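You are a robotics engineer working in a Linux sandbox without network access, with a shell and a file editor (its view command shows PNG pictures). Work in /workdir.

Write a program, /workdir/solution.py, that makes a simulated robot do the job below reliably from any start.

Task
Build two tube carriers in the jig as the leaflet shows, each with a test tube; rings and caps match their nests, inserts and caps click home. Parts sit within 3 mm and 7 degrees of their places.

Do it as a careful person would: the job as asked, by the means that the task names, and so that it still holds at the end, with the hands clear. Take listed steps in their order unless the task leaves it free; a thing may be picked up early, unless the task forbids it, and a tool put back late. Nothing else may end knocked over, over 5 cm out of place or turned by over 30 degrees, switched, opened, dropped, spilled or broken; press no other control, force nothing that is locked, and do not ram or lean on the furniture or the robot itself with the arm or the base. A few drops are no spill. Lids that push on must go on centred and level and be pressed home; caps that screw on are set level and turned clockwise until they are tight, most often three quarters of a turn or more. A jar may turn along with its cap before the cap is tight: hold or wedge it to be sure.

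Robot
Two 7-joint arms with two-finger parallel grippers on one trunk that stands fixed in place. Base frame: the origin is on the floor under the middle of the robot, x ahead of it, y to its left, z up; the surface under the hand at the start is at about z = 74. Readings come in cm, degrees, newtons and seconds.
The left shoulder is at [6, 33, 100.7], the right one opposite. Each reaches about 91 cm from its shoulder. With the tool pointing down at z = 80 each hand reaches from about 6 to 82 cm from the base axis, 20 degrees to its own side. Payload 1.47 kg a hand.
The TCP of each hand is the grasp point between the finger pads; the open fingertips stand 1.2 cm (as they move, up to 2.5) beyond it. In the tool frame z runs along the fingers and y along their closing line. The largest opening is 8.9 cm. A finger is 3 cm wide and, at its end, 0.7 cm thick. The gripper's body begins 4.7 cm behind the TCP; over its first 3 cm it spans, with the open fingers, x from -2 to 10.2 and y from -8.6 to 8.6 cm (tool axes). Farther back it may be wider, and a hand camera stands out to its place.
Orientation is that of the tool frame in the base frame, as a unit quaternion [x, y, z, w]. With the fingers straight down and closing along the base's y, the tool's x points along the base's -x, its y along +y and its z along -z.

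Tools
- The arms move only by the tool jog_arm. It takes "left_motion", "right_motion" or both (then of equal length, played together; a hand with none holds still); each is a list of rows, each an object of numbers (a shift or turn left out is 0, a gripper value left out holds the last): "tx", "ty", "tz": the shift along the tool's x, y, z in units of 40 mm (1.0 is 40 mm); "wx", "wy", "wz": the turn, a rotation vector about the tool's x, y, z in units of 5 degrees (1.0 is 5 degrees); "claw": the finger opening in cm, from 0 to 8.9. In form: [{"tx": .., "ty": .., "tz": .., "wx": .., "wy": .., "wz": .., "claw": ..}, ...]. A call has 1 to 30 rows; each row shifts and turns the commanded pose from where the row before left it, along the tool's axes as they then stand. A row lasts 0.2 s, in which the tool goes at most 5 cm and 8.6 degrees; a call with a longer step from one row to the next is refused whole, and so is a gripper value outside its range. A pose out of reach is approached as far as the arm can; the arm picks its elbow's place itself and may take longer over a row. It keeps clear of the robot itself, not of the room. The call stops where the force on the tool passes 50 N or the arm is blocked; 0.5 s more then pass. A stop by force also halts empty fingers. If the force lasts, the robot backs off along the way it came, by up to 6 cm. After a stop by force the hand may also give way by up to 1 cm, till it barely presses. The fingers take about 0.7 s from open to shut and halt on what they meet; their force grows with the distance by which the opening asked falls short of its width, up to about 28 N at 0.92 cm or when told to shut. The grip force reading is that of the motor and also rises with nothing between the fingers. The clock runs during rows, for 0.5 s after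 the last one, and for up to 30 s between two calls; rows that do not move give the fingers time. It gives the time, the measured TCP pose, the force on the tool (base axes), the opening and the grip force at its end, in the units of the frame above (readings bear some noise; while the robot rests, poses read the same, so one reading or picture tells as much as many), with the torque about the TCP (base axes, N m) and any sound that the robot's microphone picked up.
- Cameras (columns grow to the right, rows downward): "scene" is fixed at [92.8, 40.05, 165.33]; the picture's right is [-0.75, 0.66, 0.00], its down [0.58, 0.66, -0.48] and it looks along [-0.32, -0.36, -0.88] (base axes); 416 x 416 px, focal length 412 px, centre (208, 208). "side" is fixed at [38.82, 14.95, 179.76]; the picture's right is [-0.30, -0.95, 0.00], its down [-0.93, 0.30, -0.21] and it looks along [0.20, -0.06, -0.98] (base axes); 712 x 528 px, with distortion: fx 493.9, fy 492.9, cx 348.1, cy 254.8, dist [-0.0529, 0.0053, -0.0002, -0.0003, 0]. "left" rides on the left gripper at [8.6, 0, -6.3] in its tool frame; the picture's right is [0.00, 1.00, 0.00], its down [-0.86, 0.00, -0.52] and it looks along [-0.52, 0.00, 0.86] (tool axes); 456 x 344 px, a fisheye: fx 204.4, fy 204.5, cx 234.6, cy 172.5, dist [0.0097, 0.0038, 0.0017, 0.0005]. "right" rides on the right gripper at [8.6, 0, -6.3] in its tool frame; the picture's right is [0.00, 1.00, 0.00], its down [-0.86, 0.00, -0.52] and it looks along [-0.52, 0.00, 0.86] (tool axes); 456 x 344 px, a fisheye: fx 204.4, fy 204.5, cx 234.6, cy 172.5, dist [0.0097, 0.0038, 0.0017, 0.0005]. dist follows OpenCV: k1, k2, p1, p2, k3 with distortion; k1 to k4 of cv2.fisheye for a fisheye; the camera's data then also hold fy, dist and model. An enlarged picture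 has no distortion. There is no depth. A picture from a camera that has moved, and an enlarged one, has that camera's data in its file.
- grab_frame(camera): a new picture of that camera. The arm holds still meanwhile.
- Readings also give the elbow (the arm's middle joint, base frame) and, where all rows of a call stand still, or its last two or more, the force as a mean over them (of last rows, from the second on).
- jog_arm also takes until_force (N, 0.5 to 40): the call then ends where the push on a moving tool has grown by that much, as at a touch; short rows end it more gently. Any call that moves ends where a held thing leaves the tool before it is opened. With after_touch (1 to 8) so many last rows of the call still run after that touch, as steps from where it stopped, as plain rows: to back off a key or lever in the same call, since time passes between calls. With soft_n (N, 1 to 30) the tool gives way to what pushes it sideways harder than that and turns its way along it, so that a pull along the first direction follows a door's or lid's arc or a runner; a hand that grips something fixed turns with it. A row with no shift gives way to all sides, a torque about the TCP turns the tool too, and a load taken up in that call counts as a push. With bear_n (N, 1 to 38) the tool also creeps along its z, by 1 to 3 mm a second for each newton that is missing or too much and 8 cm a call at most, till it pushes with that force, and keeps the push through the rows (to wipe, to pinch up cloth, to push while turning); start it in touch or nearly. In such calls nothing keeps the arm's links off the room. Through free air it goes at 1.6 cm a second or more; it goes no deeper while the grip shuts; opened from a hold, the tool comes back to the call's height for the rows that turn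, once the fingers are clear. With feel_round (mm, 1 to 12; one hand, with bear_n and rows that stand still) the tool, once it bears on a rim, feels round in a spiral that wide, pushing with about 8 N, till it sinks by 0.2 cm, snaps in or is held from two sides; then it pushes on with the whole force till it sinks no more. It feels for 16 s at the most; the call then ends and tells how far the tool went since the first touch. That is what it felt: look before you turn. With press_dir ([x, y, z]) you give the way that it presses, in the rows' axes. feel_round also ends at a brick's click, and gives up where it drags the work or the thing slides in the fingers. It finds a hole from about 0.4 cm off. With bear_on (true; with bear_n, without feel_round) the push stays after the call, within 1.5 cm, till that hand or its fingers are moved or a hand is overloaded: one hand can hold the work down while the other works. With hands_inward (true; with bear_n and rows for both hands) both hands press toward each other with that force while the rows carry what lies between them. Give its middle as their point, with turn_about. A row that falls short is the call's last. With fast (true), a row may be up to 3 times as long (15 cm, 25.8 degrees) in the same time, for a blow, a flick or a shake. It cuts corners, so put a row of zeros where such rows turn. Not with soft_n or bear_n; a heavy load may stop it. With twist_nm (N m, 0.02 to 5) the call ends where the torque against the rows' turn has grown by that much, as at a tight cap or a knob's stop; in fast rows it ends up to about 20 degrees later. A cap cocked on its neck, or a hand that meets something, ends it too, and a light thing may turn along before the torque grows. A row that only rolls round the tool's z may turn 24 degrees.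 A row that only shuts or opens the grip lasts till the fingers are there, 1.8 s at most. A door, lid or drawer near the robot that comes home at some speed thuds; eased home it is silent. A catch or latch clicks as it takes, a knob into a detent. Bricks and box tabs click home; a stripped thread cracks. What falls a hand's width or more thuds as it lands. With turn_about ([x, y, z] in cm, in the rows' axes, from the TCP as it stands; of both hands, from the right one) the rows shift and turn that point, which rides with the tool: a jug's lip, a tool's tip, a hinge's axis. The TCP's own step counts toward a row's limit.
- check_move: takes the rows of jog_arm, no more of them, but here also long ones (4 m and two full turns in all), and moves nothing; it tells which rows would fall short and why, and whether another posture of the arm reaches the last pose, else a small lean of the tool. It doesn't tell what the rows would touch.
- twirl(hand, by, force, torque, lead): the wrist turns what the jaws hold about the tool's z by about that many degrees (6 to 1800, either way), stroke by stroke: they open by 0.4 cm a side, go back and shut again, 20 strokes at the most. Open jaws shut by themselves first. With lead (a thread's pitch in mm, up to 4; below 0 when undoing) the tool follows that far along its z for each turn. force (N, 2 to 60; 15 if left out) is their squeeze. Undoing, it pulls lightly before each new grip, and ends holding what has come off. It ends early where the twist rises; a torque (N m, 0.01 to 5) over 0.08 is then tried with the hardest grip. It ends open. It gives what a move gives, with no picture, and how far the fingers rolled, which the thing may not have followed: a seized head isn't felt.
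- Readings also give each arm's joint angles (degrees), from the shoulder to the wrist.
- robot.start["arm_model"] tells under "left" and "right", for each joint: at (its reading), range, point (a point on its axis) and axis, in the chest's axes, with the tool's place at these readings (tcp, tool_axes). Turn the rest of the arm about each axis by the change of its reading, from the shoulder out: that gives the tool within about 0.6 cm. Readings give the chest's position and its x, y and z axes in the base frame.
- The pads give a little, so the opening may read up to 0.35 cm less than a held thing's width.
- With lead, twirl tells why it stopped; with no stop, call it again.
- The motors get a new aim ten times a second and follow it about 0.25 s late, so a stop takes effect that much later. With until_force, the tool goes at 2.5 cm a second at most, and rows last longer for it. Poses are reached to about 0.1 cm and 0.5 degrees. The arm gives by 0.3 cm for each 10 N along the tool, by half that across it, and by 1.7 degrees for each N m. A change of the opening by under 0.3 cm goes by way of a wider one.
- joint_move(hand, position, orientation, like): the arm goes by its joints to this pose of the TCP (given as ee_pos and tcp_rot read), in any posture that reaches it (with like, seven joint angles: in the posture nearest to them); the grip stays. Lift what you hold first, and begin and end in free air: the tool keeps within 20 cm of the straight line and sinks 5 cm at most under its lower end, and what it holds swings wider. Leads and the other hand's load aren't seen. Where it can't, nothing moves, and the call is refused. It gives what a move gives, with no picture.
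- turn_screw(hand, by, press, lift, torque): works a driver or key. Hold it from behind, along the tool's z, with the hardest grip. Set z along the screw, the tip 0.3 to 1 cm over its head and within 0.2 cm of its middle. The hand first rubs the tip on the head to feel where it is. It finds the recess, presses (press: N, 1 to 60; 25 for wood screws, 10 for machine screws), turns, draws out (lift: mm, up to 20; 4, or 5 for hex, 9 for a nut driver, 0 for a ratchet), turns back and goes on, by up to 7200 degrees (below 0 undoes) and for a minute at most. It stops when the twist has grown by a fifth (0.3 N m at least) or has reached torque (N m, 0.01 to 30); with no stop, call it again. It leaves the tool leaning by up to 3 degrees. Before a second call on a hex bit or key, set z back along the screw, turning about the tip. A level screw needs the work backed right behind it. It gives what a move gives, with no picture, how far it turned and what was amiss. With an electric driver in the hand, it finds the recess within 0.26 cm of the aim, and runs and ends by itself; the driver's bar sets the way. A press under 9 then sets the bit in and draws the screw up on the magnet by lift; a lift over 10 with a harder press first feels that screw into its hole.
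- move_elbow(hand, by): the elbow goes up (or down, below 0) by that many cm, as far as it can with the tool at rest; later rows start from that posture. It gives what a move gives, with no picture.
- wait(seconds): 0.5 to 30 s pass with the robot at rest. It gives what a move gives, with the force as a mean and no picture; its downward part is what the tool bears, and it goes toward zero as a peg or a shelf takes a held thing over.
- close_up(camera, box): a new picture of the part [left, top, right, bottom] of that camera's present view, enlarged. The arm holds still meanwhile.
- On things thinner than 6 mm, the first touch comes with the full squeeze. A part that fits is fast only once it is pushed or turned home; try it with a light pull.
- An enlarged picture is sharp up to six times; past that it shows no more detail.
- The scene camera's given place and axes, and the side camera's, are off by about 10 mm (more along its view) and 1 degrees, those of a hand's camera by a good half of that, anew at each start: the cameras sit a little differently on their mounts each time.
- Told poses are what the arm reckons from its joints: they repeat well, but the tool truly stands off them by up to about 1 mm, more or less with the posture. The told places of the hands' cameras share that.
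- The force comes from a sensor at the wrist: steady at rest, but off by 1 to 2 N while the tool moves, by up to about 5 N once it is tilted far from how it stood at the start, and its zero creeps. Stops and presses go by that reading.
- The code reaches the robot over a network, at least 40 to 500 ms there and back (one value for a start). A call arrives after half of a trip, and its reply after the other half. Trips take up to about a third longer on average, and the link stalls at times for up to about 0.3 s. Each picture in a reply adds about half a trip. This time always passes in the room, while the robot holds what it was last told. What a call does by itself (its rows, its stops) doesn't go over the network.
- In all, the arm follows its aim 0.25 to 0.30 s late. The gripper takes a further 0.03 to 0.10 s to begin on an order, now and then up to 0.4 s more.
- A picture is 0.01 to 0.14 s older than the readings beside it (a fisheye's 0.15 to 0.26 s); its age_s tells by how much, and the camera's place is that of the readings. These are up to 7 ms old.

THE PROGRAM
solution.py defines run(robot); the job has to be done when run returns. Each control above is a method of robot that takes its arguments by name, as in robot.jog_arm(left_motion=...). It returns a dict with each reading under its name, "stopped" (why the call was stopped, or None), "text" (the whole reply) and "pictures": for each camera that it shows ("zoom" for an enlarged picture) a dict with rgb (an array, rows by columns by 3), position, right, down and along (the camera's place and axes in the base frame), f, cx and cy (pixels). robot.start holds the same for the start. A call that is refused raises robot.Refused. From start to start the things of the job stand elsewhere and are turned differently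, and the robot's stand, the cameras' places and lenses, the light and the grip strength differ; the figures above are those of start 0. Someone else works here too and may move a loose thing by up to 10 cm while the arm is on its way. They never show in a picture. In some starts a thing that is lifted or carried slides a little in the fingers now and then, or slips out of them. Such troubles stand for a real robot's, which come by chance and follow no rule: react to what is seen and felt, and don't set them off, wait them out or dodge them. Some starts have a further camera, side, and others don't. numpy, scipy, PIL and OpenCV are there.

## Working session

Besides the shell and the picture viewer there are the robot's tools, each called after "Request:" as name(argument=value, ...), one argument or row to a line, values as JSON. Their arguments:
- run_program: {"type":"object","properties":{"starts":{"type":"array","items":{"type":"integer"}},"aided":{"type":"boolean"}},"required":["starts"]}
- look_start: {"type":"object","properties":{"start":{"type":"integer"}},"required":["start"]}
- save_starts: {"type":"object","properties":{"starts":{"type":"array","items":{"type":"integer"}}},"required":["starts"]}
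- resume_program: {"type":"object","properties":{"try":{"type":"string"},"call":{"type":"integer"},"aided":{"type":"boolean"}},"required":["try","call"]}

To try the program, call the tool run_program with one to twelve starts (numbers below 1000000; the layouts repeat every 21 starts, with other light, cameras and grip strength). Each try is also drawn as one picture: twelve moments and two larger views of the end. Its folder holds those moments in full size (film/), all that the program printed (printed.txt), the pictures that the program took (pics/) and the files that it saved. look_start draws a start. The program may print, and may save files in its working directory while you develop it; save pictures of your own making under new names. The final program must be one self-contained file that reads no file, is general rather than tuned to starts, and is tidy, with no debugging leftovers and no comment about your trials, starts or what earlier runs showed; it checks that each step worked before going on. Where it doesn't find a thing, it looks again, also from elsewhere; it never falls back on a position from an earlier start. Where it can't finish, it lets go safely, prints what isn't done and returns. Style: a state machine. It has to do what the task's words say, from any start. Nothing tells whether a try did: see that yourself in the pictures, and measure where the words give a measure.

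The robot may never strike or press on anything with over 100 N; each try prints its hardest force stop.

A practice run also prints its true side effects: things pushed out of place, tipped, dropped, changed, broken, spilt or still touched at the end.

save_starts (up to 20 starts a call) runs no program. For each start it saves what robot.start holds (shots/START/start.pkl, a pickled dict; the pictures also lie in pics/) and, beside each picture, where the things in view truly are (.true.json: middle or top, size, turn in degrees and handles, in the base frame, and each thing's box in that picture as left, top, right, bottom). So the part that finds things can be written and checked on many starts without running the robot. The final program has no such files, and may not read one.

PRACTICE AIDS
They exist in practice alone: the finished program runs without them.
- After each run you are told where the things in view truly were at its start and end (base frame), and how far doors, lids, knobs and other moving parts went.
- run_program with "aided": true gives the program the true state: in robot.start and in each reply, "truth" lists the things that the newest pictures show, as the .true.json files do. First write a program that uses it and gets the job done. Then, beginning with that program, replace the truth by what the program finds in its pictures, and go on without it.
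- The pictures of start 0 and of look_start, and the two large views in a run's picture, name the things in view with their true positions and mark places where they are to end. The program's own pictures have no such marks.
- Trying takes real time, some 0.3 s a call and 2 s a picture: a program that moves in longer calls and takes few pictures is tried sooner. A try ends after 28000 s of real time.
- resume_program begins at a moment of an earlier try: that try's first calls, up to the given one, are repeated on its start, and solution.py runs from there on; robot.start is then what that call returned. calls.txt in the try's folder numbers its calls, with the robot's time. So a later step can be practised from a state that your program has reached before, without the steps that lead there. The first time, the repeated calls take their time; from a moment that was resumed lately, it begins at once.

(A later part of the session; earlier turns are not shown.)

Request:
run_program(
  starts=[42,43,45,46,47,49,51,52],
)

```text
start 42: the program ran to its end; ended at 478 s after 219 calls; force stops 0; side effects: none; picture: runs/022_start42/film.png
truly, at the start (base frame, cm): carrier jig middle [67.5, 2.0, 75.0], turned -90.0 degrees; carrier foot middle [62.3, 32.7, 75.3], turned -180.0 degrees; ballast ring middle [89.6, 29.2, 74.4], turned -130.0 degrees; carrier body middle [76.3, -1.2, 75.8], turned -107.0 degrees; marker ring middle [47.2, -22.2, 74.5], turned 130.0 degrees; empty test tube middle [67.2, -15.4, 78.2], turned 46.0 degrees; carrier foot middle [73.9, 25.1, 75.3], turned 32.0 degrees; ballast ring middle [78.1, 38.0, 74.4], turned 129.0 degrees; carrier body middle [50.2, 6.9, 75.8], turned -86.0 degrees; marker ring middle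 [47.4, 14.5, 74.5], turned 24.0 degrees; empty test tube middle [77.8, -26.0, 77.8], turned -105.0 degrees; carrier insert middle [65.2, -37.0, 75.8], turned -108.0 degrees; test tube cap middle [62.8, -21.1, 75.2], turned 91.0 degrees; carrier insert middle [56.8, -27.1, 75.8], turned -130.0 degrees; test tube cap middle [72.7, -8.7, 74.8], turned 156.0 degrees; carrier parts tray middle [67.5, 24.5, 74.5], turned -90.0 degrees
truly, at the end (base frame, cm): carrier jig middle [67.5, 2.0, 75.0], turned -90.0 degrees; carrier foot middle [67.7, -2.0, 76.5], turned 61.0 degrees; ballast ring middle [67.7, -2.0, 77.0], turned -162.0 degrees; carrier body middle [67.7, -2.0, 78.4], turned -120.0 degrees; marker ring middle [67.8, 6.1, 77.1], turned 159.0 degrees; empty test tube middle [67.8, -2.1, 81.5], turned 55.0 degrees; carrier foot middle [67.7, 6.1, 76.5], turned 5.0 degrees; ballast ring middle [67.7, 6.1, 77.0], turned 71.0 degrees; carrier body middle [67.8, 6.0, 78.4], turned -79.0 degrees; marker ring middle [67.7, -2.1, 77.1], turned 30.0 degrees; empty test tube middle [67.8, 6.1, 81.5], turned -79.0 degrees; carrier insert middle [67.7, -2.0, 79.2], turned -78.0 degrees; test tube cap middle [67.8, 6.1, 85.0], turned 110.0 degrees; carrier insert middle [67.7, 6.1, 79.2], turned -105.0 degrees; test tube cap middle [67.8, -2.1, 85.0], turned 23.0 degrees; carrier parts tray middle [67.5, 24.5, 74.5], turned -90.0 degrees
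Both carriers are built.

start 43: the program ran to its end; ended at 476 s after 222 calls; force stops 0; side effects: none; picture: runs/022_start43/film.png
truly, at the start (base frame, cm): carrier jig middle [50.2, 11.4, 75.0], turned 2.0 degrees; carrier foot middle [59.6, 28.6, 75.3], turned -156.0 degrees; ballast ring middle [43.0, 2.6, 74.4], turned -160.0 degrees; carrier body middle [69.9, 54.7, 75.8], turned 69.0 degrees; marker ring middle [64.2, -21.8, 74.9], turned 11.0 degrees; empty test tube middle [65.7, -2.9, 77.8], turned 176.0 degrees; carrier foot middle [68.3, 32.9, 75.3], turned 165.0 degrees; ballast ring middle [87.0, 38.5, 74.4], turned 143.0 degrees; carrier body middle [66.2, 47.7, 75.8], turned -19.0 degrees; marker ring middle [71.0, -36.5, 74.5], turned 35.0 degrees; empty test tube middle [72.3, 0.7, 77.8], turned 8.0 degrees; carrier insert middle [57.0, -18.5, 76.2], turned -171.0 degrees; test tube cap middle [43.8, -2.9, 74.8], turned 18.0 degrees; carrier insert middle [81.0, -23.2, 75.8], turned -164.0 degrees; test tube cap middle [51.7, -31.5, 74.8], turned 169.0 degrees; carrier parts tray middle [62.5, 29.5, 74.5], turned -90.0 degrees
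truly, at the end (base frame, cm): carrier jig middle [50.2, 11.4, 75.0], turned 2.0 degrees; carrier foot middle [54.2, 11.7, 76.5], turned -175.0 degrees; ballast ring middle [46.3, 11.5, 77.0], turned -176.0 degrees; carrier body middle [46.3, 11.5, 78.4], turned 22.0 degrees; marker ring middle [46.3, 11.5, 77.1], turned 61.0 degrees; empty test tube middle [46.2, 11.5, 81.5], turned -161.0 degrees; carrier foot middle [46.3, 11.5, 76.5], turned 137.0 degrees; ballast ring middle [54.2, 11.7, 77.0], turned 124.0 degrees; carrier body middle [54.2, 11.7, 78.4], turned -57.0 degrees; marker ring middle [54.2, 11.7, 77.1], turned 75.0 degrees; empty test tube middle [54.2, 11.8, 81.5], turned 23.0 degrees; carrier insert middle [46.3, 11.5, 79.2], turned -104.0 degrees; test tube cap middle [46.2, 11.5, 85.0], turned 34.0 degrees; carrier insert middle [54.2, 11.7, 79.2], turned -130.0 degrees; test tube cap middle [54.2, 11.8, 85.0], turned -152.0 degrees; carrier parts tray middle [62.5, 29.5, 74.5], turned -90.0 degrees
Both carriers are built.

start 45: the program ran to its end; ended at 751 s after 265 calls; force stops 0; side effects: none; picture: runs/022_start45/film.png
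truly, at the start (base frame, cm): carrier jig middle [57.5, 2.0, 75.0], turned -90.0 degrees; carrier foot middle [63.9, 24.2, 75.3], turned -151.0 degrees; ballast ring middle [65.3, 50.6, 74.4], turned -63.0 degrees; carrier body middle [44.1, 29.5, 75.8], turned -48.0 degrees; marker ring middle [47.0, -6.7, 74.5], turned -20.0 degrees; empty test tube middle [44.1, 6.0, 77.8], turned -25.0 degrees; carrier foot middle [50.9, 23.3, 75.3], turned 91.0 degrees; ballast ring middle [72.7, 29.0, 74.4], turned 35.0 degrees; carrier body middle [67.1, 9.2, 75.8], turned 15.0 degrees; marker ring middle [37.5, 11.9, 74.5], turned -151.0 degrees; empty test tube middle [65.0, -9.4, 77.8], turned -126.0 degrees; carrier insert middle [59.7, -25.2, 76.2], turned -166.0 degrees; test tube cap middle [42.1, 0.3, 74.8], turned -152.0 degrees; carrier insert middle [68.6, -22.5, 75.8], turned 172.0 degrees; test tube cap middle [46.4, -24.3, 74.8], turned 36.0 degrees; ring and tube tray middle [57.5, -20.5, 75.4], turned -90.0 degrees
truly, at the end (base frame, cm): carrier jig middle [57.5, 2.0, 75.0], turned -90.0 degrees; carrier foot middle [57.7, -1.9, 76.5], turned 173.0 degrees; ballast ring middle [57.7, -1.9, 77.0], turned -109.0 degrees; carrier body middle [57.7, 5.9, 78.4], turned -70.0 degrees; marker ring middle [57.7, 5.9, 77.1], turned 15.0 degrees; empty test tube middle [57.7, 6.0, 81.5], turned -33.0 degrees; carrier foot middle [57.7, 6.0, 76.5], turned 67.0 degrees; ballast ring middle [57.7, 5.9, 77.0], turned 20.0 degrees; carrier body middle [57.7, -1.9, 78.4], turned 21.0 degrees; marker ring middle [57.7, -1.8, 77.1], turned 164.0 degrees; empty test tube middle [57.7, -2.0, 81.5], turned -121.0 degrees; carrier insert middle [57.7, -1.9, 79.2], turned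 -94.0 degrees; test tube cap middle [57.7, 6.0, 85.0], turned -138.0 degrees; carrier insert middle [57.7, 6.0, 79.2], turned -141.0 degrees; test tube cap middle [57.7, -2.0, 85.0], turned 63.0 degrees; carrier parts tray middle [57.5, 24.5, 74.5], turned -90.0 degrees
Both carriers are built.

start 46: the program ran to its end; ended at 539 s after 223 calls; force stops 0; side effects: none; picture: runs/022_start46/film.png
truly, at the start (base frame, cm): carrier jig middle [57.5, -3.0, 75.0], turned -90.0 degrees; carrier foot middle [37.8, 5.9, 74.9], turned -4.0 degrees; ballast ring middle [54.0, 12.5, 74.8], turned -127.0 degrees; carrier body middle [60.4, 13.5, 76.2], turned 24.0 degrees; marker ring middle [56.7, -43.6, 74.5], turned -17.0 degrees; empty test tube middle [48.9, -30.1, 78.2], turned 10.0 degrees; carrier foot middle [52.4, 19.9, 75.3], turned -164.0 degrees; ballast ring middle [38.5, -2.9, 74.4], turned 177.0 degrees; carrier body middle [49.8, 36.6, 75.8], turned 173.0 degrees; marker ring middle [65.5, -2.8, 74.5], turned -90.0 degrees; empty test tube middle [66.1, -7.2, 77.8], turned 170.0 degrees; carrier insert middle [50.6, -37.0, 75.8], turned 143.0 degrees; test tube cap middle [65.1, -37.4, 74.8], turned -41.0 degrees; carrier insert middle [52.7, -30.2, 76.2], turned -134.0 degrees; test tube cap middle [81.9, -30.2, 74.8], turned 172.0 degrees; ring and tube tray middle [57.5, -25.5, 75.4], turned -90.0 degrees
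truly, at the end (base frame, cm): carrier jig middle [57.5, -3.0, 75.0], turned -90.0 degrees; carrier foot middle [57.7, 1.0, 76.5], turned -21.0 degrees; ballast ring middle [57.7, -7.0, 77.0], turned 174.0 degrees; carrier body middle [57.7, -7.0, 78.4], turned -14.0 degrees; marker ring middle [57.7, 1.1, 77.1], turned 28.0 degrees; empty test tube middle [57.7, 1.2, 81.5], turned 39.0 degrees; carrier foot middle [57.7, -6.9, 76.5], turned 164.0 degrees; ballast ring middle [57.7, 1.0, 77.0], turned -167.0 degrees; carrier body middle [57.7, 1.1, 78.4], turned 136.0 degrees; marker ring middle [57.7, -6.9, 77.1], turned -96.0 degrees; empty test tube middle [57.7, -6.9, 81.5], turned 173.0 degrees; carrier insert middle [57.7, 1.0, 79.2], turned -158.0 degrees; test tube cap middle [57.7, 1.1, 85.0], turned 55.0 degrees; carrier insert middle [57.7, -6.9, 79.2], turned -71.0 degrees; test tube cap middle [57.7, -6.9, 85.0], turned -164.0 degrees; ring and tube tray middle [57.5, -25.5, 75.4], turned -90.0 degrees
Both carriers are built.

start 47: the program ran to its end; ended at 620 s after 247 calls; force stops 0; side effects: none; picture: runs/022_start47/film.png
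truly, at the start (base frame, cm): carrier jig middle [67.5, 2.0, 75.0], turned -90.0 degrees; carrier foot middle [76.4, 22.3, 75.3], turned 43.0 degrees; ballast ring middle [44.3, 15.6, 74.4], turned -94.0 degrees; carrier body middle [70.5, 42.7, 75.8], turned 61.0 degrees; marker ring middle [47.7, 6.0, 74.5], turned -107.0 degrees; empty test tube middle [50.2, -13.4, 77.8], turned -176.0 degrees; carrier foot middle [51.9, 38.3, 74.9], turned -120.0 degrees; ballast ring middle [54.4, 26.2, 74.4], turned 149.0 degrees; carrier body middle [48.0, -1.4, 75.8], turned 63.0 degrees; marker ring middle [64.5, -13.7, 74.9], turned -90.0 degrees; empty test tube middle [68.4, -18.4, 78.2], turned 45.0 degrees; carrier insert middle [78.4, 7.8, 75.8], turned 115.0 degrees; test tube cap middle [53.0, -28.1, 74.8], turned 46.0 degrees; carrier insert middle [75.5, -0.1, 75.8], turned -62.0 degrees; test tube cap middle [53.2, 10.5, 74.8], turned -113.0 degrees; carrier parts tray middle [70.9, 23.2, 74.5], turned -89.0 degrees
truly, at the end (base frame, cm): carrier jig middle [67.5, 2.0, 75.0], turned -90.0 degrees; carrier foot middle [67.8, -2.0, 76.5], turned 2.0 degrees; ballast ring middle [67.8, -2.0, 77.0], turned -120.0 degrees; carrier body middle [67.8, 6.0, 78.4], turned 29.0 degrees; marker ring middle [67.8, 6.0, 77.1], turned -107.0 degrees; empty test tube middle [67.8, 6.1, 81.5], turned -153.0 degrees; carrier foot middle [67.8, 6.0, 76.5], turned -150.0 degrees; ballast ring middle [67.8, 6.0, 77.0], turned 134.0 degrees; carrier body middle [67.7, -2.0, 78.4], turned 45.0 degrees; marker ring middle [67.8, -2.0, 77.1], turned -163.0 degrees; empty test tube middle [67.9, -1.9, 81.5], turned 56.0 degrees; carrier insert middle [67.8, -2.0, 79.2],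 turned 99.0 degrees; test tube cap middle [67.8, 6.1, 85.0], turned 72.0 degrees; carrier insert middle [67.8, 6.0, 79.2], turned -60.0 degrees; test tube cap middle [67.9, -1.9, 85.0], turned -130.0 degrees; ring and tube tray middle [67.5, -20.5, 75.4], turned -90.0 degrees
Both carriers are built.

start 49: the program ran to its end; ended at 553 s after 234 calls; force stops 0; side effects: none; picture: runs/022_start49/film.png
truly, at the start (base frame, cm): carrier jig middle [57.5, -13.0, 75.0], turned -90.0 degrees; carrier foot middle [54.6, 12.7, 75.3], turned -91.0 degrees; ballast ring middle [65.7, -8.5, 74.4], turned 149.0 degrees; carrier body middle [59.3, 4.1, 76.2], turned -136.0 degrees; marker ring middle [42.0, -19.0, 74.5], turned 133.0 degrees; empty test tube middle [38.7, -33.4, 77.8], turned 4.0 degrees; carrier foot middle [41.8, 16.4, 74.9], turned -66.0 degrees; ballast ring middle [38.9, 8.9, 74.4], turned 136.0 degrees; carrier body middle [76.6, 16.0, 75.8], turned 51.0 degrees; marker ring middle [50.6, -30.0, 74.9], turned 150.0 degrees; empty test tube middle [57.4, -31.6, 78.2], turned -60.0 degrees; carrier insert middle [65.8, -43.9, 76.2], turned -170.0 degrees; test tube cap middle [65.3, -15.2, 74.8], turned 178.0 degrees; carrier insert middle [77.5, -39.1, 75.8], turned -148.0 degrees; test tube cap middle [48.8, -51.4, 74.8], turned -82.0 degrees; carrier parts tray middle [57.5, 9.5, 74.5], turned -90.0 degrees
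truly, at the end (base frame, cm): carrier jig middle [57.5, -13.0, 75.0], turned -90.0 degrees; carrier foot middle [57.7, -17.0, 76.5], turned -116.0 degrees; ballast ring middle [57.8, -16.9, 77.0], turned 154.0 degrees; carrier body middle [57.6, -9.0, 78.4], turned -156.0 degrees; marker ring middle [57.6, -9.0, 77.1], turned 150.0 degrees; empty test tube middle [57.8, -16.9, 81.5], turned 54.0 degrees; carrier foot middle [57.7, -9.0, 76.5], turned -92.0 degrees; ballast ring middle [57.7, -9.0, 77.0], turned 132.0 degrees; carrier body middle [57.7, -16.9, 78.4], turned 21.0 degrees; marker ring middle [57.8, -16.9, 77.1], turned 173.0 degrees; empty test tube middle [57.7, -9.0, 81.5], turned -38.0 degrees; carrier insert middle [57.7, -9.0, 79.2], turned -124.0 degrees; test tube cap middle [57.7, -9.0, 85.0], turned -175.0 degrees; carrier insert middle [57.7, -17.0, 79.2], turned -25.0 degrees; test tube cap middle [57.8, -16.9, 85.0], turned -51.0 degrees; ring and tube tray middle [57.5, -35.5, 75.4], turned -90.0 degrees
Both carriers are built.

start 51: the program ran to its end; ended at 507 s after 224 calls; force stops 0; side effects: none; picture: runs/022_start51/film.png
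truly, at the start (base frame, cm): carrier jig middle [57.5, -13.0, 75.0], turned -90.0 degrees; carrier foot middle [44.7, 2.6, 74.9], turned -143.0 degrees; ballast ring middle [38.9, -11.9, 74.4], turned -22.0 degrees; carrier body middle [64.1, 31.5, 75.8], turned -20.0 degrees; marker ring middle [40.1, -31.5, 74.5], turned -132.0 degrees; empty test tube middle [66.7, -52.5, 77.8], turned -71.0 degrees; carrier foot middle [57.1, 34.9, 74.9], turned -31.0 degrees; ballast ring middle [65.2, -15.1, 74.4], turned -32.0 degrees; carrier body middle [39.2, -5.9, 75.8], turned -105.0 degrees; marker ring middle [61.7, -49.8, 74.5], turned -93.0 degrees; empty test tube middle [46.1, -21.6, 77.8], turned 6.0 degrees; carrier insert middle [38.0, -23.0, 75.8], turned 171.0 degrees; test tube cap middle [38.4, -41.1, 74.8], turned -67.0 degrees; carrier insert middle [46.6, -28.9, 75.8], turned -34.0 degrees; test tube cap middle [54.6, -26.8, 75.2], turned -93.0 degrees; carrier parts tray middle [57.5, 9.5, 74.5], turned -90.0 degrees
truly, at the end (base frame, cm): carrier jig middle [57.5, -13.0, 75.0], turned -90.0 degrees; carrier foot middle [57.7, -16.9, 76.5], turned -129.0 degrees; ballast ring middle [57.7, -9.1, 77.0], turned 12.0 degrees; carrier body middle [57.7, -9.0, 78.4], turned -58.0 degrees; marker ring middle [57.7, -9.1, 77.1], turned -109.0 degrees; empty test tube middle [57.6, -16.9, 81.5], turned -37.0 degrees; carrier foot middle [57.7, -9.0, 76.5], turned -71.0 degrees; ballast ring middle [57.7, -16.9, 77.0], turned -12.0 degrees; carrier body middle [57.7, -16.9, 78.4], turned -127.0 degrees; marker ring middle [57.7, -16.9, 77.1], turned -9.0 degrees; empty test tube middle [57.7, -9.0, 81.5], turned 14.0 degrees; carrier insert middle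 [57.7, -9.0, 79.2], turned 178.0 degrees; test tube cap middle [57.7, -9.0, 85.0], turned -29.0 degrees; carrier insert middle [57.7, -16.9, 79.2], turned -53.0 degrees; test tube cap middle [57.6, -16.9, 85.0], turned 15.0 degrees; ring and tube tray middle [57.5, -35.5, 75.4], turned -90.0 degrees
Both carriers are built.

start 52: the program ran to its end; ended at 475 s after 223 calls; force stops 0; side effects: none; picture: runs/022_start52/film.png
truly, at the start (base frame, cm): carrier jig middle [62.5, -8.0, 75.0], turned -90.0 degrees; carrier foot middle [63.8, 33.8, 74.9], turned 76.0 degrees; ballast ring middle [49.2, 15.6, 74.4], turned 22.0 degrees; carrier body middle [68.6, 21.7, 76.2], turned 119.0 degrees; marker ring middle [68.2, -44.0, 74.5], turned 65.0 degrees; empty test tube middle [71.8, -12.5, 77.8], turned -174.0 degrees; carrier foot middle [46.2, -1.6, 74.9], turned -62.0 degrees; ballast ring middle [54.7, -6.3, 74.4], turned 110.0 degrees; carrier body middle [83.6, 21.1, 75.8], turned 55.0 degrees; marker ring middle [46.0, -29.3, 74.5], turned 55.0 degrees; empty test tube middle [40.6, -24.4, 77.8], turned -157.0 degrees; carrier insert middle [72.7, -28.1, 76.2], turned -117.0 degrees; test tube cap middle [53.1, -0.4, 74.8], turned 16.0 degrees; carrier insert middle [70.0, -18.8, 75.8], turned -93.0 degrees; test tube cap middle [53.5, -13.2, 74.8], turned -119.0 degrees; carrier parts tray middle [62.5, 14.5, 74.5], turned -90.0 degrees
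truly, at the end (base frame, cm): carrier jig middle [62.5, -8.0, 75.0], turned -90.0 degrees; carrier foot middle [62.8, -4.0, 76.5], turned 42.0 degrees; ballast ring middle [62.8, -4.0, 77.0], turned -9.0 degrees; carrier body middle [62.8, -4.0, 78.4], turned 86.0 degrees; marker ring middle [62.8, -4.0, 77.1], turned -178.0 degrees; empty test tube middle [62.8, -12.0, 81.5], turned -173.0 degrees; carrier foot middle [62.8, -12.0, 76.5], turned -79.0 degrees; ballast ring middle [62.8, -12.0, 77.0], turned 120.0 degrees; carrier body middle [62.8, -12.0, 78.4], turned 25.0 degrees; marker ring middle [62.8, -12.0, 77.1], turned 77.0 degrees; empty test tube middle [62.7, -4.0, 81.5], turned -143.0 degrees; carrier insert middle [62.8, -12.0, 79.2], turned -142.0 degrees; test tube cap middle [62.7, -4.0, 85.0], turned -12.0 degrees; carrier insert middle [62.8, -4.0, 79.2], turned -98.0 degrees; test tube cap middle [62.8, -12.0, 85.0], turned -83.0 degrees; ring and tube tray middle [64.5, -30.5, 75.4], turned -90.0 degrees
Both carriers are built.
```

```bash
cd /workdir && rm -rf src_022 && cp -r src src_022 && python3 lg.py runs/022_start* | cut -c1-170 | head -120; cat lg.py
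```

```text
== runs/022_start42
feel 0 postures 0 | FINISH>DONE t478 cpu0 j3 9  
== runs/022_start43
feel 0 postures 0 | FINISH>DONE t476 cpu0 j3 -0  
== runs/022_start45
CHOOSE>INSPECT t215 steel ballast ring blue left w2.5 cost 0.9 at [65.2,50.6,74.0] tw -0 tilt 0 op 1.5 put tw 0 tilt -0 
INSPECT>GRASP t224 o009 q0.76 v1.0 d[0.02,0.08,0.02] a0.0 
     {} rel [0.71,-27.43,2.48] F [1.2,0.7,0.6] w 0.0 the held thing left the tool; the commanded pose is now the measured one 
CARRY>LOOK_ROUND t237  
LOOK_ROUND>SEARCH t243  
  IDENT o010 ballast ring at [61.0,25.2,75.4] -> q0.14 [66.0,27.2,76.4] [-0.04,0.93,0.37] 
  IDENT o011 ballast ring at [73.6,21.8,75.2] -> q0.44 [74.2,20.1,80.1] [-0.98,0.01,0.21] 
  SECOND o012 q0.26 [73.7,19.6,79.1] [-0.97,-0.01,0.23] 
  SECOND o013 q0.46 [74.1,20.6,79.5] [-0.98,0.02,0.2] 
  IDENT o014 ballast ring at [60.9,9.3,76.9] -> q0.25 [58.4,4.9,78.3] [0.23,0.97,0.08] 
SEARCH>SURVEY t297 cpu47 j3 5 missing {('ballast ring', 'steel'): 1} holders 2 
SURVEY>SEARCH t332  
SEARCH>CHOOSE t332 missing {} holders 2 
feel 0 postures 2 | FINISH>DONE t751 cpu0 j3 10  
== runs/022_start46
feel 0 postures 0 | FINISH>DONE t539 cpu0 j3 38  
== runs/022_start47
CHOOSE>INSPECT t434 red insert blue left w2.6 cost 1.6 at [78.6,7.7,74.0] tw 0 tilt -16 op 1.5 put tw -0 tilt -16 
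INSPECT>GRASP t438 o032 q0.76 v1.0 d[0.15,0.01,0.03] a0.0 
GRASP>CHOOSE t446  
CHOOSE>INSPECT t446 red insert blue left w2.6 cost 2.5 at [78.4,7.7,74.0] tw -40 tilt -24 op 1.5 put tw -0 tilt -24 
  IDENT o033 insert at [78.4,7.7,75.8] -> q0.00 [79.1,9.4,76.2] [0.79,0.62,0.05] 
INSPECT>LOOK_ROUND t448 o034 q0.00 v0.0 d[0.0,0.0,0.0] a0.0 
LOOK_ROUND>SEARCH t464  
SEARCH>CHOOSE t464 missing {} holders 2 
feel 0 postures 0 | FINISH>DONE t620 cpu0 j3 -4  
== runs/022_start49
CHOOSE>INSPECT t131 white foot yellow right w1.2 cost 0.9 at [41.9,16.4,74.0] tw 0 tilt 0 op 1.5 put tw -0 tilt 0 
INSPECT>GRASP t138 o004 q0.64 v1.0 d[-0.05,0.07,0.03] a0.0 
GRASP>CHOOSE t146  
CHOOSE>INSPECT t146 white foot yellow left w1.2 cost 0.9 at [41.9,16.4,74.0] tw -0 tilt 0 op 1.5 put tw 0 tilt 0 
  IDENT o005 foot at [41.9,16.4,74.9] -> q0.00 [39.1,14.9,76.1] [0.66,-0.28,-0.7] 
INSPECT>LOOK_ROUND t157 cpu10 j3 4 o006 q0.00 v0.0 d[0.0,0.0,0.0] a0.0 
LOOK_ROUND>SEARCH t173  
SEARCH>CHOOSE t173 missing {} holders 2 
feel 0 postures 0 | FINISH>DONE t553 cpu0 j3 15  
== runs/022_start51
feel 0 postures 1 | FINISH>DONE t507 cpu0 j3 -1  
== runs/022_start52
feel 0 postures 0 | FINISH>DONE t475 cpu0 j3 23  
import sys,re
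# compact anomaly view of a run log
for d in sys.argv[1:]:
    print('==',d);L=open(d+'/log.txt').read().replace('np.float64','').split('\n');L=[re.sub(r"'truth': .*",'',l) for l in L];L=[l for l in L if not(l.startswith('     {} ') and not re.search('stopped|heard|txt',l)) and not l.startswith('   flip')];blk=[];odd=False
    def flush():
        global blk,odd
        if odd:
            for l in blk: print(re.sub(r' cpu\d j3 \S+| ax \[-?0.0,-?0.0,1.0\]| nest True|stopped in row \d+ \(\w+ hand\): ','',l)[:W])
        blk=[];odd=False
    W=210;OK=('SURVEY>CALIBRATE','CALIBRATE>SEARCH','SEARCH>CHOOSE','CHOOSE>INSPECT','INSPECT>GRASP','GRASP>CARRY','CARRY>ALIGN','ALIGN>SEAT','SEAT>CHECK','CHECK>CHOOSE','CHOOSE>REVIEW','REVIEW>CHOOSE','CHOOSE>FINISH','FINISH>DONE');fr=po=0
    for l in L:
        if l.startswith('CHOOSE>'): flush()
        if l[:1].isupper() and not l.startswith(OK): odd=True
        if re.search('txt|pop|thud|limit|blocked|left the',l) and 'feel_round' not in l: odd=True
        fr+='feel_round' in l;po+='posture' in l
        if l.startswith(('GRASP>CARRY','CARRY>ALIGN','SEAT>CHECK','   search','     posture')) or (' err [' in l and not re.search('txt|heard|TOUCH|stopped',l)): continue
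        blk.append(l)
    flush();print('feel',fr,'postures',po,'|',[l[:60] for l in L if l][-1])
```

```bash
cd /workdir && cat src/10_head.py src/20_shape.py src/25_parts.py
```

```text
"""Builds two tube carriers in the jig.

Every part is a solid of revolution, so its pose is a point (the middle of its underside) and an axis.
The hand cameras find the parts by fitting such models to the edges in their pictures.
A state machine then fetches the parts in the leaflet's order, seats each one and checks it.
Lengths are in cm, forces in N and angles in degrees.
"""
import itertools
import re
from collections import Counter
from contextlib import suppress
from dataclasses import dataclass, field
from enum import Enum, auto

import cv2
import numpy as np
from scipy.optimize import least_squares
from scipy.spatial import cKDTree
from scipy.spatial.distance import cdist
from scipy.spatial.transform import Rotation

UP = np.array([0.0, 0.0, 1.0])
TABLE = 74.0


def unit(v):
    v = np.asarray(v, float)
    return v / np.maximum(np.linalg.norm(v, axis=-1, keepdims=True), 1e-9)


def level(heading):
    """The horizontal unit vector with this heading."""
    return np.array([np.cos(np.radians(heading)), np.sin(np.radians(heading)), 0.0])


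def heading_of(v):
    return np.degrees(np.arctan2(v[1], v[0]))


def angle_between(a, b):
    return np.degrees(np.arccos(np.clip(unit(a) @ unit(b), -1, 1)))


def apart(a, b):
    """The horizontal distance between two points."""
    return float(np.hypot(*(a - b)[:2]))


def wrap(angle):
    return (angle + 180) % 360 - 180


def frame_about(axis, toward):
    """Columns x, y, z with z along the axis and x as near to `toward` as it can be."""
    x = toward - axis * (toward @ axis)
    if np.linalg.norm(x) < 1e-6:
        x = np.cross(axis, [0.6, 0.8, 0.1])
    x = unit(x)
    return np.column_stack([x, np.cross(axis, x), axis])


# ---------------------------------------------------------------- shapes

def circle(radius, height, spacing):
    turn = np.linspace(0, 2 * np.pi, max(6, int(2 * np.pi * radius / spacing)), endpoint=False)
    return np.column_stack([radius * np.cos(turn), radius * np.sin(turn), np.full(len(turn), height)])


class Shape:
    """A solid of revolution. Its profile lists (radius, height), anticlockwise round the material.

    A clear one has a second profile for its `opaque` label.
    """

    CELL = 0.01

    def __init__(self, profile, opaque=None, round_end=0.0):
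        self.profile = np.array(profile, float)
        self.radius, self.height = self.profile.max(0)
        self.round_end = round_end
        self.clear = opaque is not None
        self.opaque = np.array(opaque if self.clear else profile, float)
        length = np.ptp(self.opaque[:, 1])
        self.label = Shape([(0, 0), (self.radius, 0), (self.radius, length), (0, length)]) if self.clear else None
        section = np.zeros((int(self.height / self.CELL) + 9, int(self.radius / self.CELL) + 9), np.uint8)
        cv2.fillPoly(section, [np.round(self.opaque / self.CELL).astype(np.int32) + [0, 4]], 1)
        section[:4] = 0
        self.section = cv2.erode(section, np.ones((4, 4), np.uint8), borderType=cv2.BORDER_REPLICATE) > 0
        self.core = (np.nonzero(self.section)[0].mean() - 4) * self.CELL
        self.skin = np.vstack([circle(r, z, 0.3) for a, b in zip(self.profile, np.roll(self.profile, -1, 0))
                               if b[1] >= a[1] for r, z in np.linspace(a, b, int(np.linalg.norm(b - a) / 0.4) + 2)])

    def width_at(self, height):
        return 2 * np.hypot(*self.skin[abs(self.skin[:, 2] - height) < 0.3, :2].T).max()

    def hides(self, points, eye):
        """Which lines from the points to the eye pass through the material (all in the shape's frame)."""
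        way = unit(eye - points)
        middle = np.array([0, 0, self.height / 2])
        reach = np.hypot(self.radius, self.height / 2)
        nearest = ((middle - points) * way).sum(1)
        steps = np.maximum(nearest - reach, 0.03)[:, None] + np.arange(0, 2 * reach, 0.05)
        x, y, z = (points[:, None, k] + steps * way[:, None, k] for k in range(3))
        rows = np.clip((z / self.CELL + 4.5).astype(int), 0, self.section.shape[0] - 1)
        columns = np.minimum((np.hypot(x, y) / self.CELL + 0.5).astype(int), self.section.shape[1] - 1)
        return self.section[rows, columns].any(1)

    def edges(self, eye, spacing):
        """Points, tangents and weights of the edges seen from the eye, which lies in the x-z plane."""
        a, b = self.profile, np.roll(self.profile, -1, 0)
        normals = unit(np.column_stack([b[:, 1] - a[:, 1], a[:, 0] - b[:, 0]]))
        found = []
        for i, (r, z) in enumerate(a):
            before, after = normals[i - 1], normals[i]
            if r > 0 and z > self.round_end - 1e-6 and (z > self.round_end or not self.round_end):
                count = max(10, int(2 * np.pi * r / spacing))
                turn = (np.arange(count) + 0.5) * 2 * np.pi / count
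                c, s = np.cos(turn), np.sin(turn)
                facing = [n[0] * (eye[0] * c - r) + n[1] * (eye[2] - z) > 0 for n in (before, after)]
                outer = before[0] * after[1] - before[1] * after[0] > 0
                weight = np.where(facing[0] != facing[1], 1.0 if outer else 0.0, 0.4 * facing[0])
                if self.clear:
                    weight = np.full(count, 1.0 if np.isclose(self.opaque[:, 1], z).any() else 0.4)
                found.append(np.column_stack([r * c, r * s, np.full(count, z), -s, c, 0 * c, weight]))
            length = np.linalg.norm(b[i] - a[i])
            if after[0] > 0.5 and length > 0.25 and eye[0] > 1e-3:
                c = (r - after[1] * (eye[2] - z) / after[0]) / eye[0]
                if abs(c) < 0.98:
                    count = max(1, int(length / spacing))
                    along = a[i] + np.outer((np.arange(count) + 0.5) / count, b[i] - a[i])
                    slope = unit(b[i] - a[i])
                    for s in (np.sqrt(1 - c * c), -np.sqrt(1 - c * c)):
                        rest = np.tile([slope[0] * c, slope[0] * s, slope[1], 1.0], (count, 1))
                        found.append(np.column_stack([along[:, 0] * c, along[:, 0] * s, along[:, 1], rest]))
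        if self.round_end:
            found.append(self._round_outline(eye, spacing))
        found = np.vstack(found)
        found = found[found[:, 6] > 0]
        hidden = self.hides(found[:, :3], eye)
        if self.clear:       # a label is thin, so its rims show from within too
            hidden &= self.hides(found[:, :3] * [0.88, 0.88, 1], eye)
        return found[~hidden, :3], found[~hidden, 3:6], found[~hidden, 6]

    def _round_outline(self, eye, spacing):
        r = self.round_end
        middle = np.array([0, 0, r])
        x, y, z = frame_about(unit(eye - middle), UP).T
        sine = r / np.linalg.norm(eye - middle)
        turn = np.arange(0, 2 * np.pi, min(spacing / r, 0.6))[:, None]
        points = middle + r * (sine * z + np.sqrt(1 - sine ** 2) * (np.cos(turn) * x + np.sin(turn) * y))
        outline = np.column_stack([points, np.cos(turn) * y - np.sin(turn) * x, np.full(len(turn), 0.7)])
        return outline[points[:, 2] < r]

    def faces(self, eye, spacing):
        """Points on the opaque surface that the eye sees."""
        found = []
        for a, b in zip(self.opaque, np.roll(self.opaque, -1, 0)):
            length = np.linalg.norm(b - a)
            if length < 0.08 or max(a[0], b[0]) == 0:
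                continue
            normal = np.array([b[1] - a[1], a[0] - b[0]]) / length
            count = max(1, int(length / spacing))
            for r, z in a + np.outer((np.arange(count) + 0.5) / count, b - a):
                points = circle(r, z, spacing)
                outward = points * [normal[0] / r, normal[0] / r, 0] + normal[1] * UP
                found.append(np.column_stack([points, (unit(eye - points) * outward).sum(1)]))
        found = np.vstack(found)
        found = found[~self.hides(found[:, :3], eye)]
        return found[found[:, 3] >= min(0.25, np.percentile(found[:, 3], 75)), :3]


@dataclass
class Solid:
    """A shape at a pose: `base` is the middle of its underside, `axis` points to its top."""

    shape: Shape
    base: np.ndarray
    axis: np.ndarray = field(default_factory=UP.copy)

    def at(self, height):
        return self.base + height * self.axis

    @property
    def middle(self):
        return self.at(self.shape.height / 2)

    def moved(self, shift):
        return Solid(self.shape, self.base + shift, self.axis)

    def turned(self, rotation, pivot):
        return Solid(self.shape, pivot + rotation.apply(self.base - pivot), rotation.apply(self.axis))

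    def resting_on(self, height):
        """The solid, raised or lowered so that its lowest point is at this height."""
        return self.moved((height - self.skin()[:, 2].min()) * UP)

    def skin(self):
        return self.base + self.shape.skin @ frame_about(self.axis, level(0)).T

    def hides(self, points, eye):
        frame = frame_about(self.axis, eye - self.base)
        return self.shape.hides((points - self.base) @ frame, (eye - self.base) @ frame)

    def edges(self, eye, spacing):
        frame = frame_about(self.axis, eye - self.base)
        points, tangents, weights = self.shape.edges((eye - self.base) @ frame, spacing)
        return self.base + points @ frame.T, tangents @ frame.T, weights

    def faces(self, eye, spacing):
        frame = frame_about(self.axis, eye - self.base)
        return self.base + self.shape.faces((eye - self.base) @ frame, spacing) @ frame.T


def centred(shape, middle, axis):
    return Solid(shape, middle - axis * shape.height / 2, axis)


@dataclass
class Block:
    """A box with the corners `low` and `high` in the frame that `origin` and `axes` give."""

    origin: np.ndarray
    axes: np.ndarray
    low: np.ndarray
    high: np.ndarray

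    def hides(self, points, eye):
        start, way = (points - self.origin) @ self.axes, (eye - points) @ self.axes + 1e-9
        one, other = (self.low - start) / way, (self.high - start) / way
        enter, leave = np.minimum(one, other).max(1), np.maximum(one, other).min(1)
        return (enter < leave) & (leave > 0) & (enter < 1)

    def covers(self, points, margin=0.0):
        """Whether a level block lies over or under the point, or each of the points."""
        places = ((points - self.origin) @ self.axes)[..., :2]
        return ((places > self.low[:2] - margin) & (places < self.high[:2] + margin)).all(-1)

    def top(self, spacing, rim=np.inf):
        """Points on the upper face, up to `rim` from its border."""
        x, y = (np.linspace(a, b, int((b - a) / spacing) + 2) for a, b in zip(self.low[:2], self.high[:2]))
        points = np.array(list(itertools.product(x, y, self.high[2:])))
        inward = np.minimum(points - self.low, self.high - points)[:, :2].min(1)
        return self.origin + points[inward <= rim] @ self.axes.T


def slab(middle, heading, size, height):
    """A level block on the table."""
    half = np.array(size) / 2
    return Block(np.array([*middle[:2], TABLE]), frame_about(UP, level(heading)), np.array([*-half, 0]), np.array([*half, height]))


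# ---------------------------------------------------------------- the kit

TRAY_FLOOR, TRAY_RIM, TRAY_SIZE = 0.4, 1.0, (21.0, 19.0)
JIG_TOP, JIG_SIZE, NEST_GAP = 1.7, (16.0, 8.8), 8.0
NEST = Shape([(1.91, 0), (2.345, 0), (2.345, 0.39), (2.012, 0.39), (1.91, 0.275)])
HOLDER = Shape([(0.74, 0), (0.96, 0), (0.96, 2.4), (0.74, 2.4)])
HOLDER_PLACES = ((-6.8, 3.1), (-6.8, -4.4))     # in the frame of the tray that has them
LEAFLET_LEAN, LEAFLET_LENGTH, LEAFLET_DEPTH = 28.0, 31.0, 19.0


@dataclass(eq=False)
class Kind:
    """One sort of part. Heights count from its underside."""

    name: str
    shape: Shape
    colours: tuple       # the colours that it comes in
    grip: float          # the height at which the pads take it
    depth: float         # how far the fingertips reach below that
    width: float         # its thickness there
    side_grip: float     # the height at which they take it when it lies on its side
    seat: float          # its height over the nest's floor when seated
    entry: float         # how far above the seat it first meets the stack
    guide: str           # the part that it fits onto
    play: float = 0.25   # how far above the seat it may seem to stop when it is home
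    clicks: bool = False
    symmetric: bool = False
    wall: float = 0.0    # the thickness of its wall, if it may be taken by that
    sways: bool = False  # whether it has room to lean when it is seated
    plain_end: int = 0   # 1 if only its top is a plain face, -1 if only its underside is
    relief: float = 0.0  # how much darker than its rim the middle of the other end is at the least

    @property
    def tipping(self):
        """A lean from which it still falls back upright."""
        foot = self.shape.profile[self.shape.profile[:, 1] == 0, 0].max()
        return max(np.degrees(np.arctan2(foot, self.shape.core)) - 8, 0)

    def colour_for(self, nest_colour):
        return nest_colour if nest_colour in self.colours else self.colours[0]


KINDS = {kind.name: kind for kind in [
    Kind("foot", Shape([(0, 0), (1.872, 0), (1.872, 0.3), (1.715, 0.3), (1.715, 0.6), (1.872, 0.6), (1.872, 0.9),
                        (0.6, 0.9), (0.6, 1.58), (0.478, 1.7), (0, 1.7)]),
         ("white",), 1.33, 0.31, 1.2, 0.45, 0.0, 0.4, "nest", play=0.12, plain_end=-1, relief=0.07),
    Kind("ballast ring", Shape([(0.69, 0), (1.2, 0), (1.24, 0.04), (1.24, 0.75), (1.2, 0.79), (0.69, 0.79),
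                                (0.638, 0.74), (0.638, 0.05)]),
         ("steel",), 0.45, 0.33, 2.48, 0.4, 0.9, 0.8, "foot", symmetric=True, wall=0.7),
    Kind("body", Shape([(1.384, 0), (1.634, 0), (1.634, 3.43), (1.484, 3.58), (1.055, 3.58), (0.955, 3.433),
                        (0.955, 0.83), (1.279, 0.83), (1.279, 0.154)]),
         ("white",), 2.6, 0.8, 3.2, 2.9, 0.9, 0.8, "ballast ring"),
    Kind("marker ring", Shape([(1.743, 0), (1.835, 0), (1.877, 0.042), (1.877, 1.056), (1.835, 1.098),
                               (1.743, 1.098), (1.701, 1.056), (1.701, 0.042)]),
         ("yellow", "blue"), 0.6, 0.42, 3.76, 0.55, 0.9, 3.6, "body", symmetric=True),
    Kind("insert", Shape([(0, 0), (0.817, 0), (0.917, 0.147), (0.917, 2.8), (1.334, 2.8), (1.334, 3.43), (1.263, 3.5),
                          (0.855, 3.5), (0.695, 3.265), (0.695, 0.3), (0, 0.3)]),
         ("red",), 3.24, 0.25, 2.65, 3.15, 1.74, 2.75, "body", clicks=True),
    Kind("tube", Shape([(0, 0), (0.45, 0.19), (0.638, 0.638), (0.638, 3.343), (0.638, 5.98), (0.638, 7.5), (0, 7.5)],
                       opaque=[(0.57, 3.343), (0.638, 3.343), (0.638, 5.98), (0.57, 5.98)], round_end=0.638),
         ("white",), 6.75, 0.7, 1.27, 6.7, 2.05, 3.2, "insert", sways=True),
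    Kind("cap", Shape([(0.735, 0), (0.846, 0), (0.846, 1.395), (0.705, 1.546), (0, 1.546), (0, 1.42), (0.677, 1.42),
                       (0.677, 0.1)]),
         ("yellow", "blue"), 0.85, 0.55, 1.68, 0.8, 8.45, 1.1, "tube", clicks=True, sways=True, plain_end=1, relief=0.4),
]}
```

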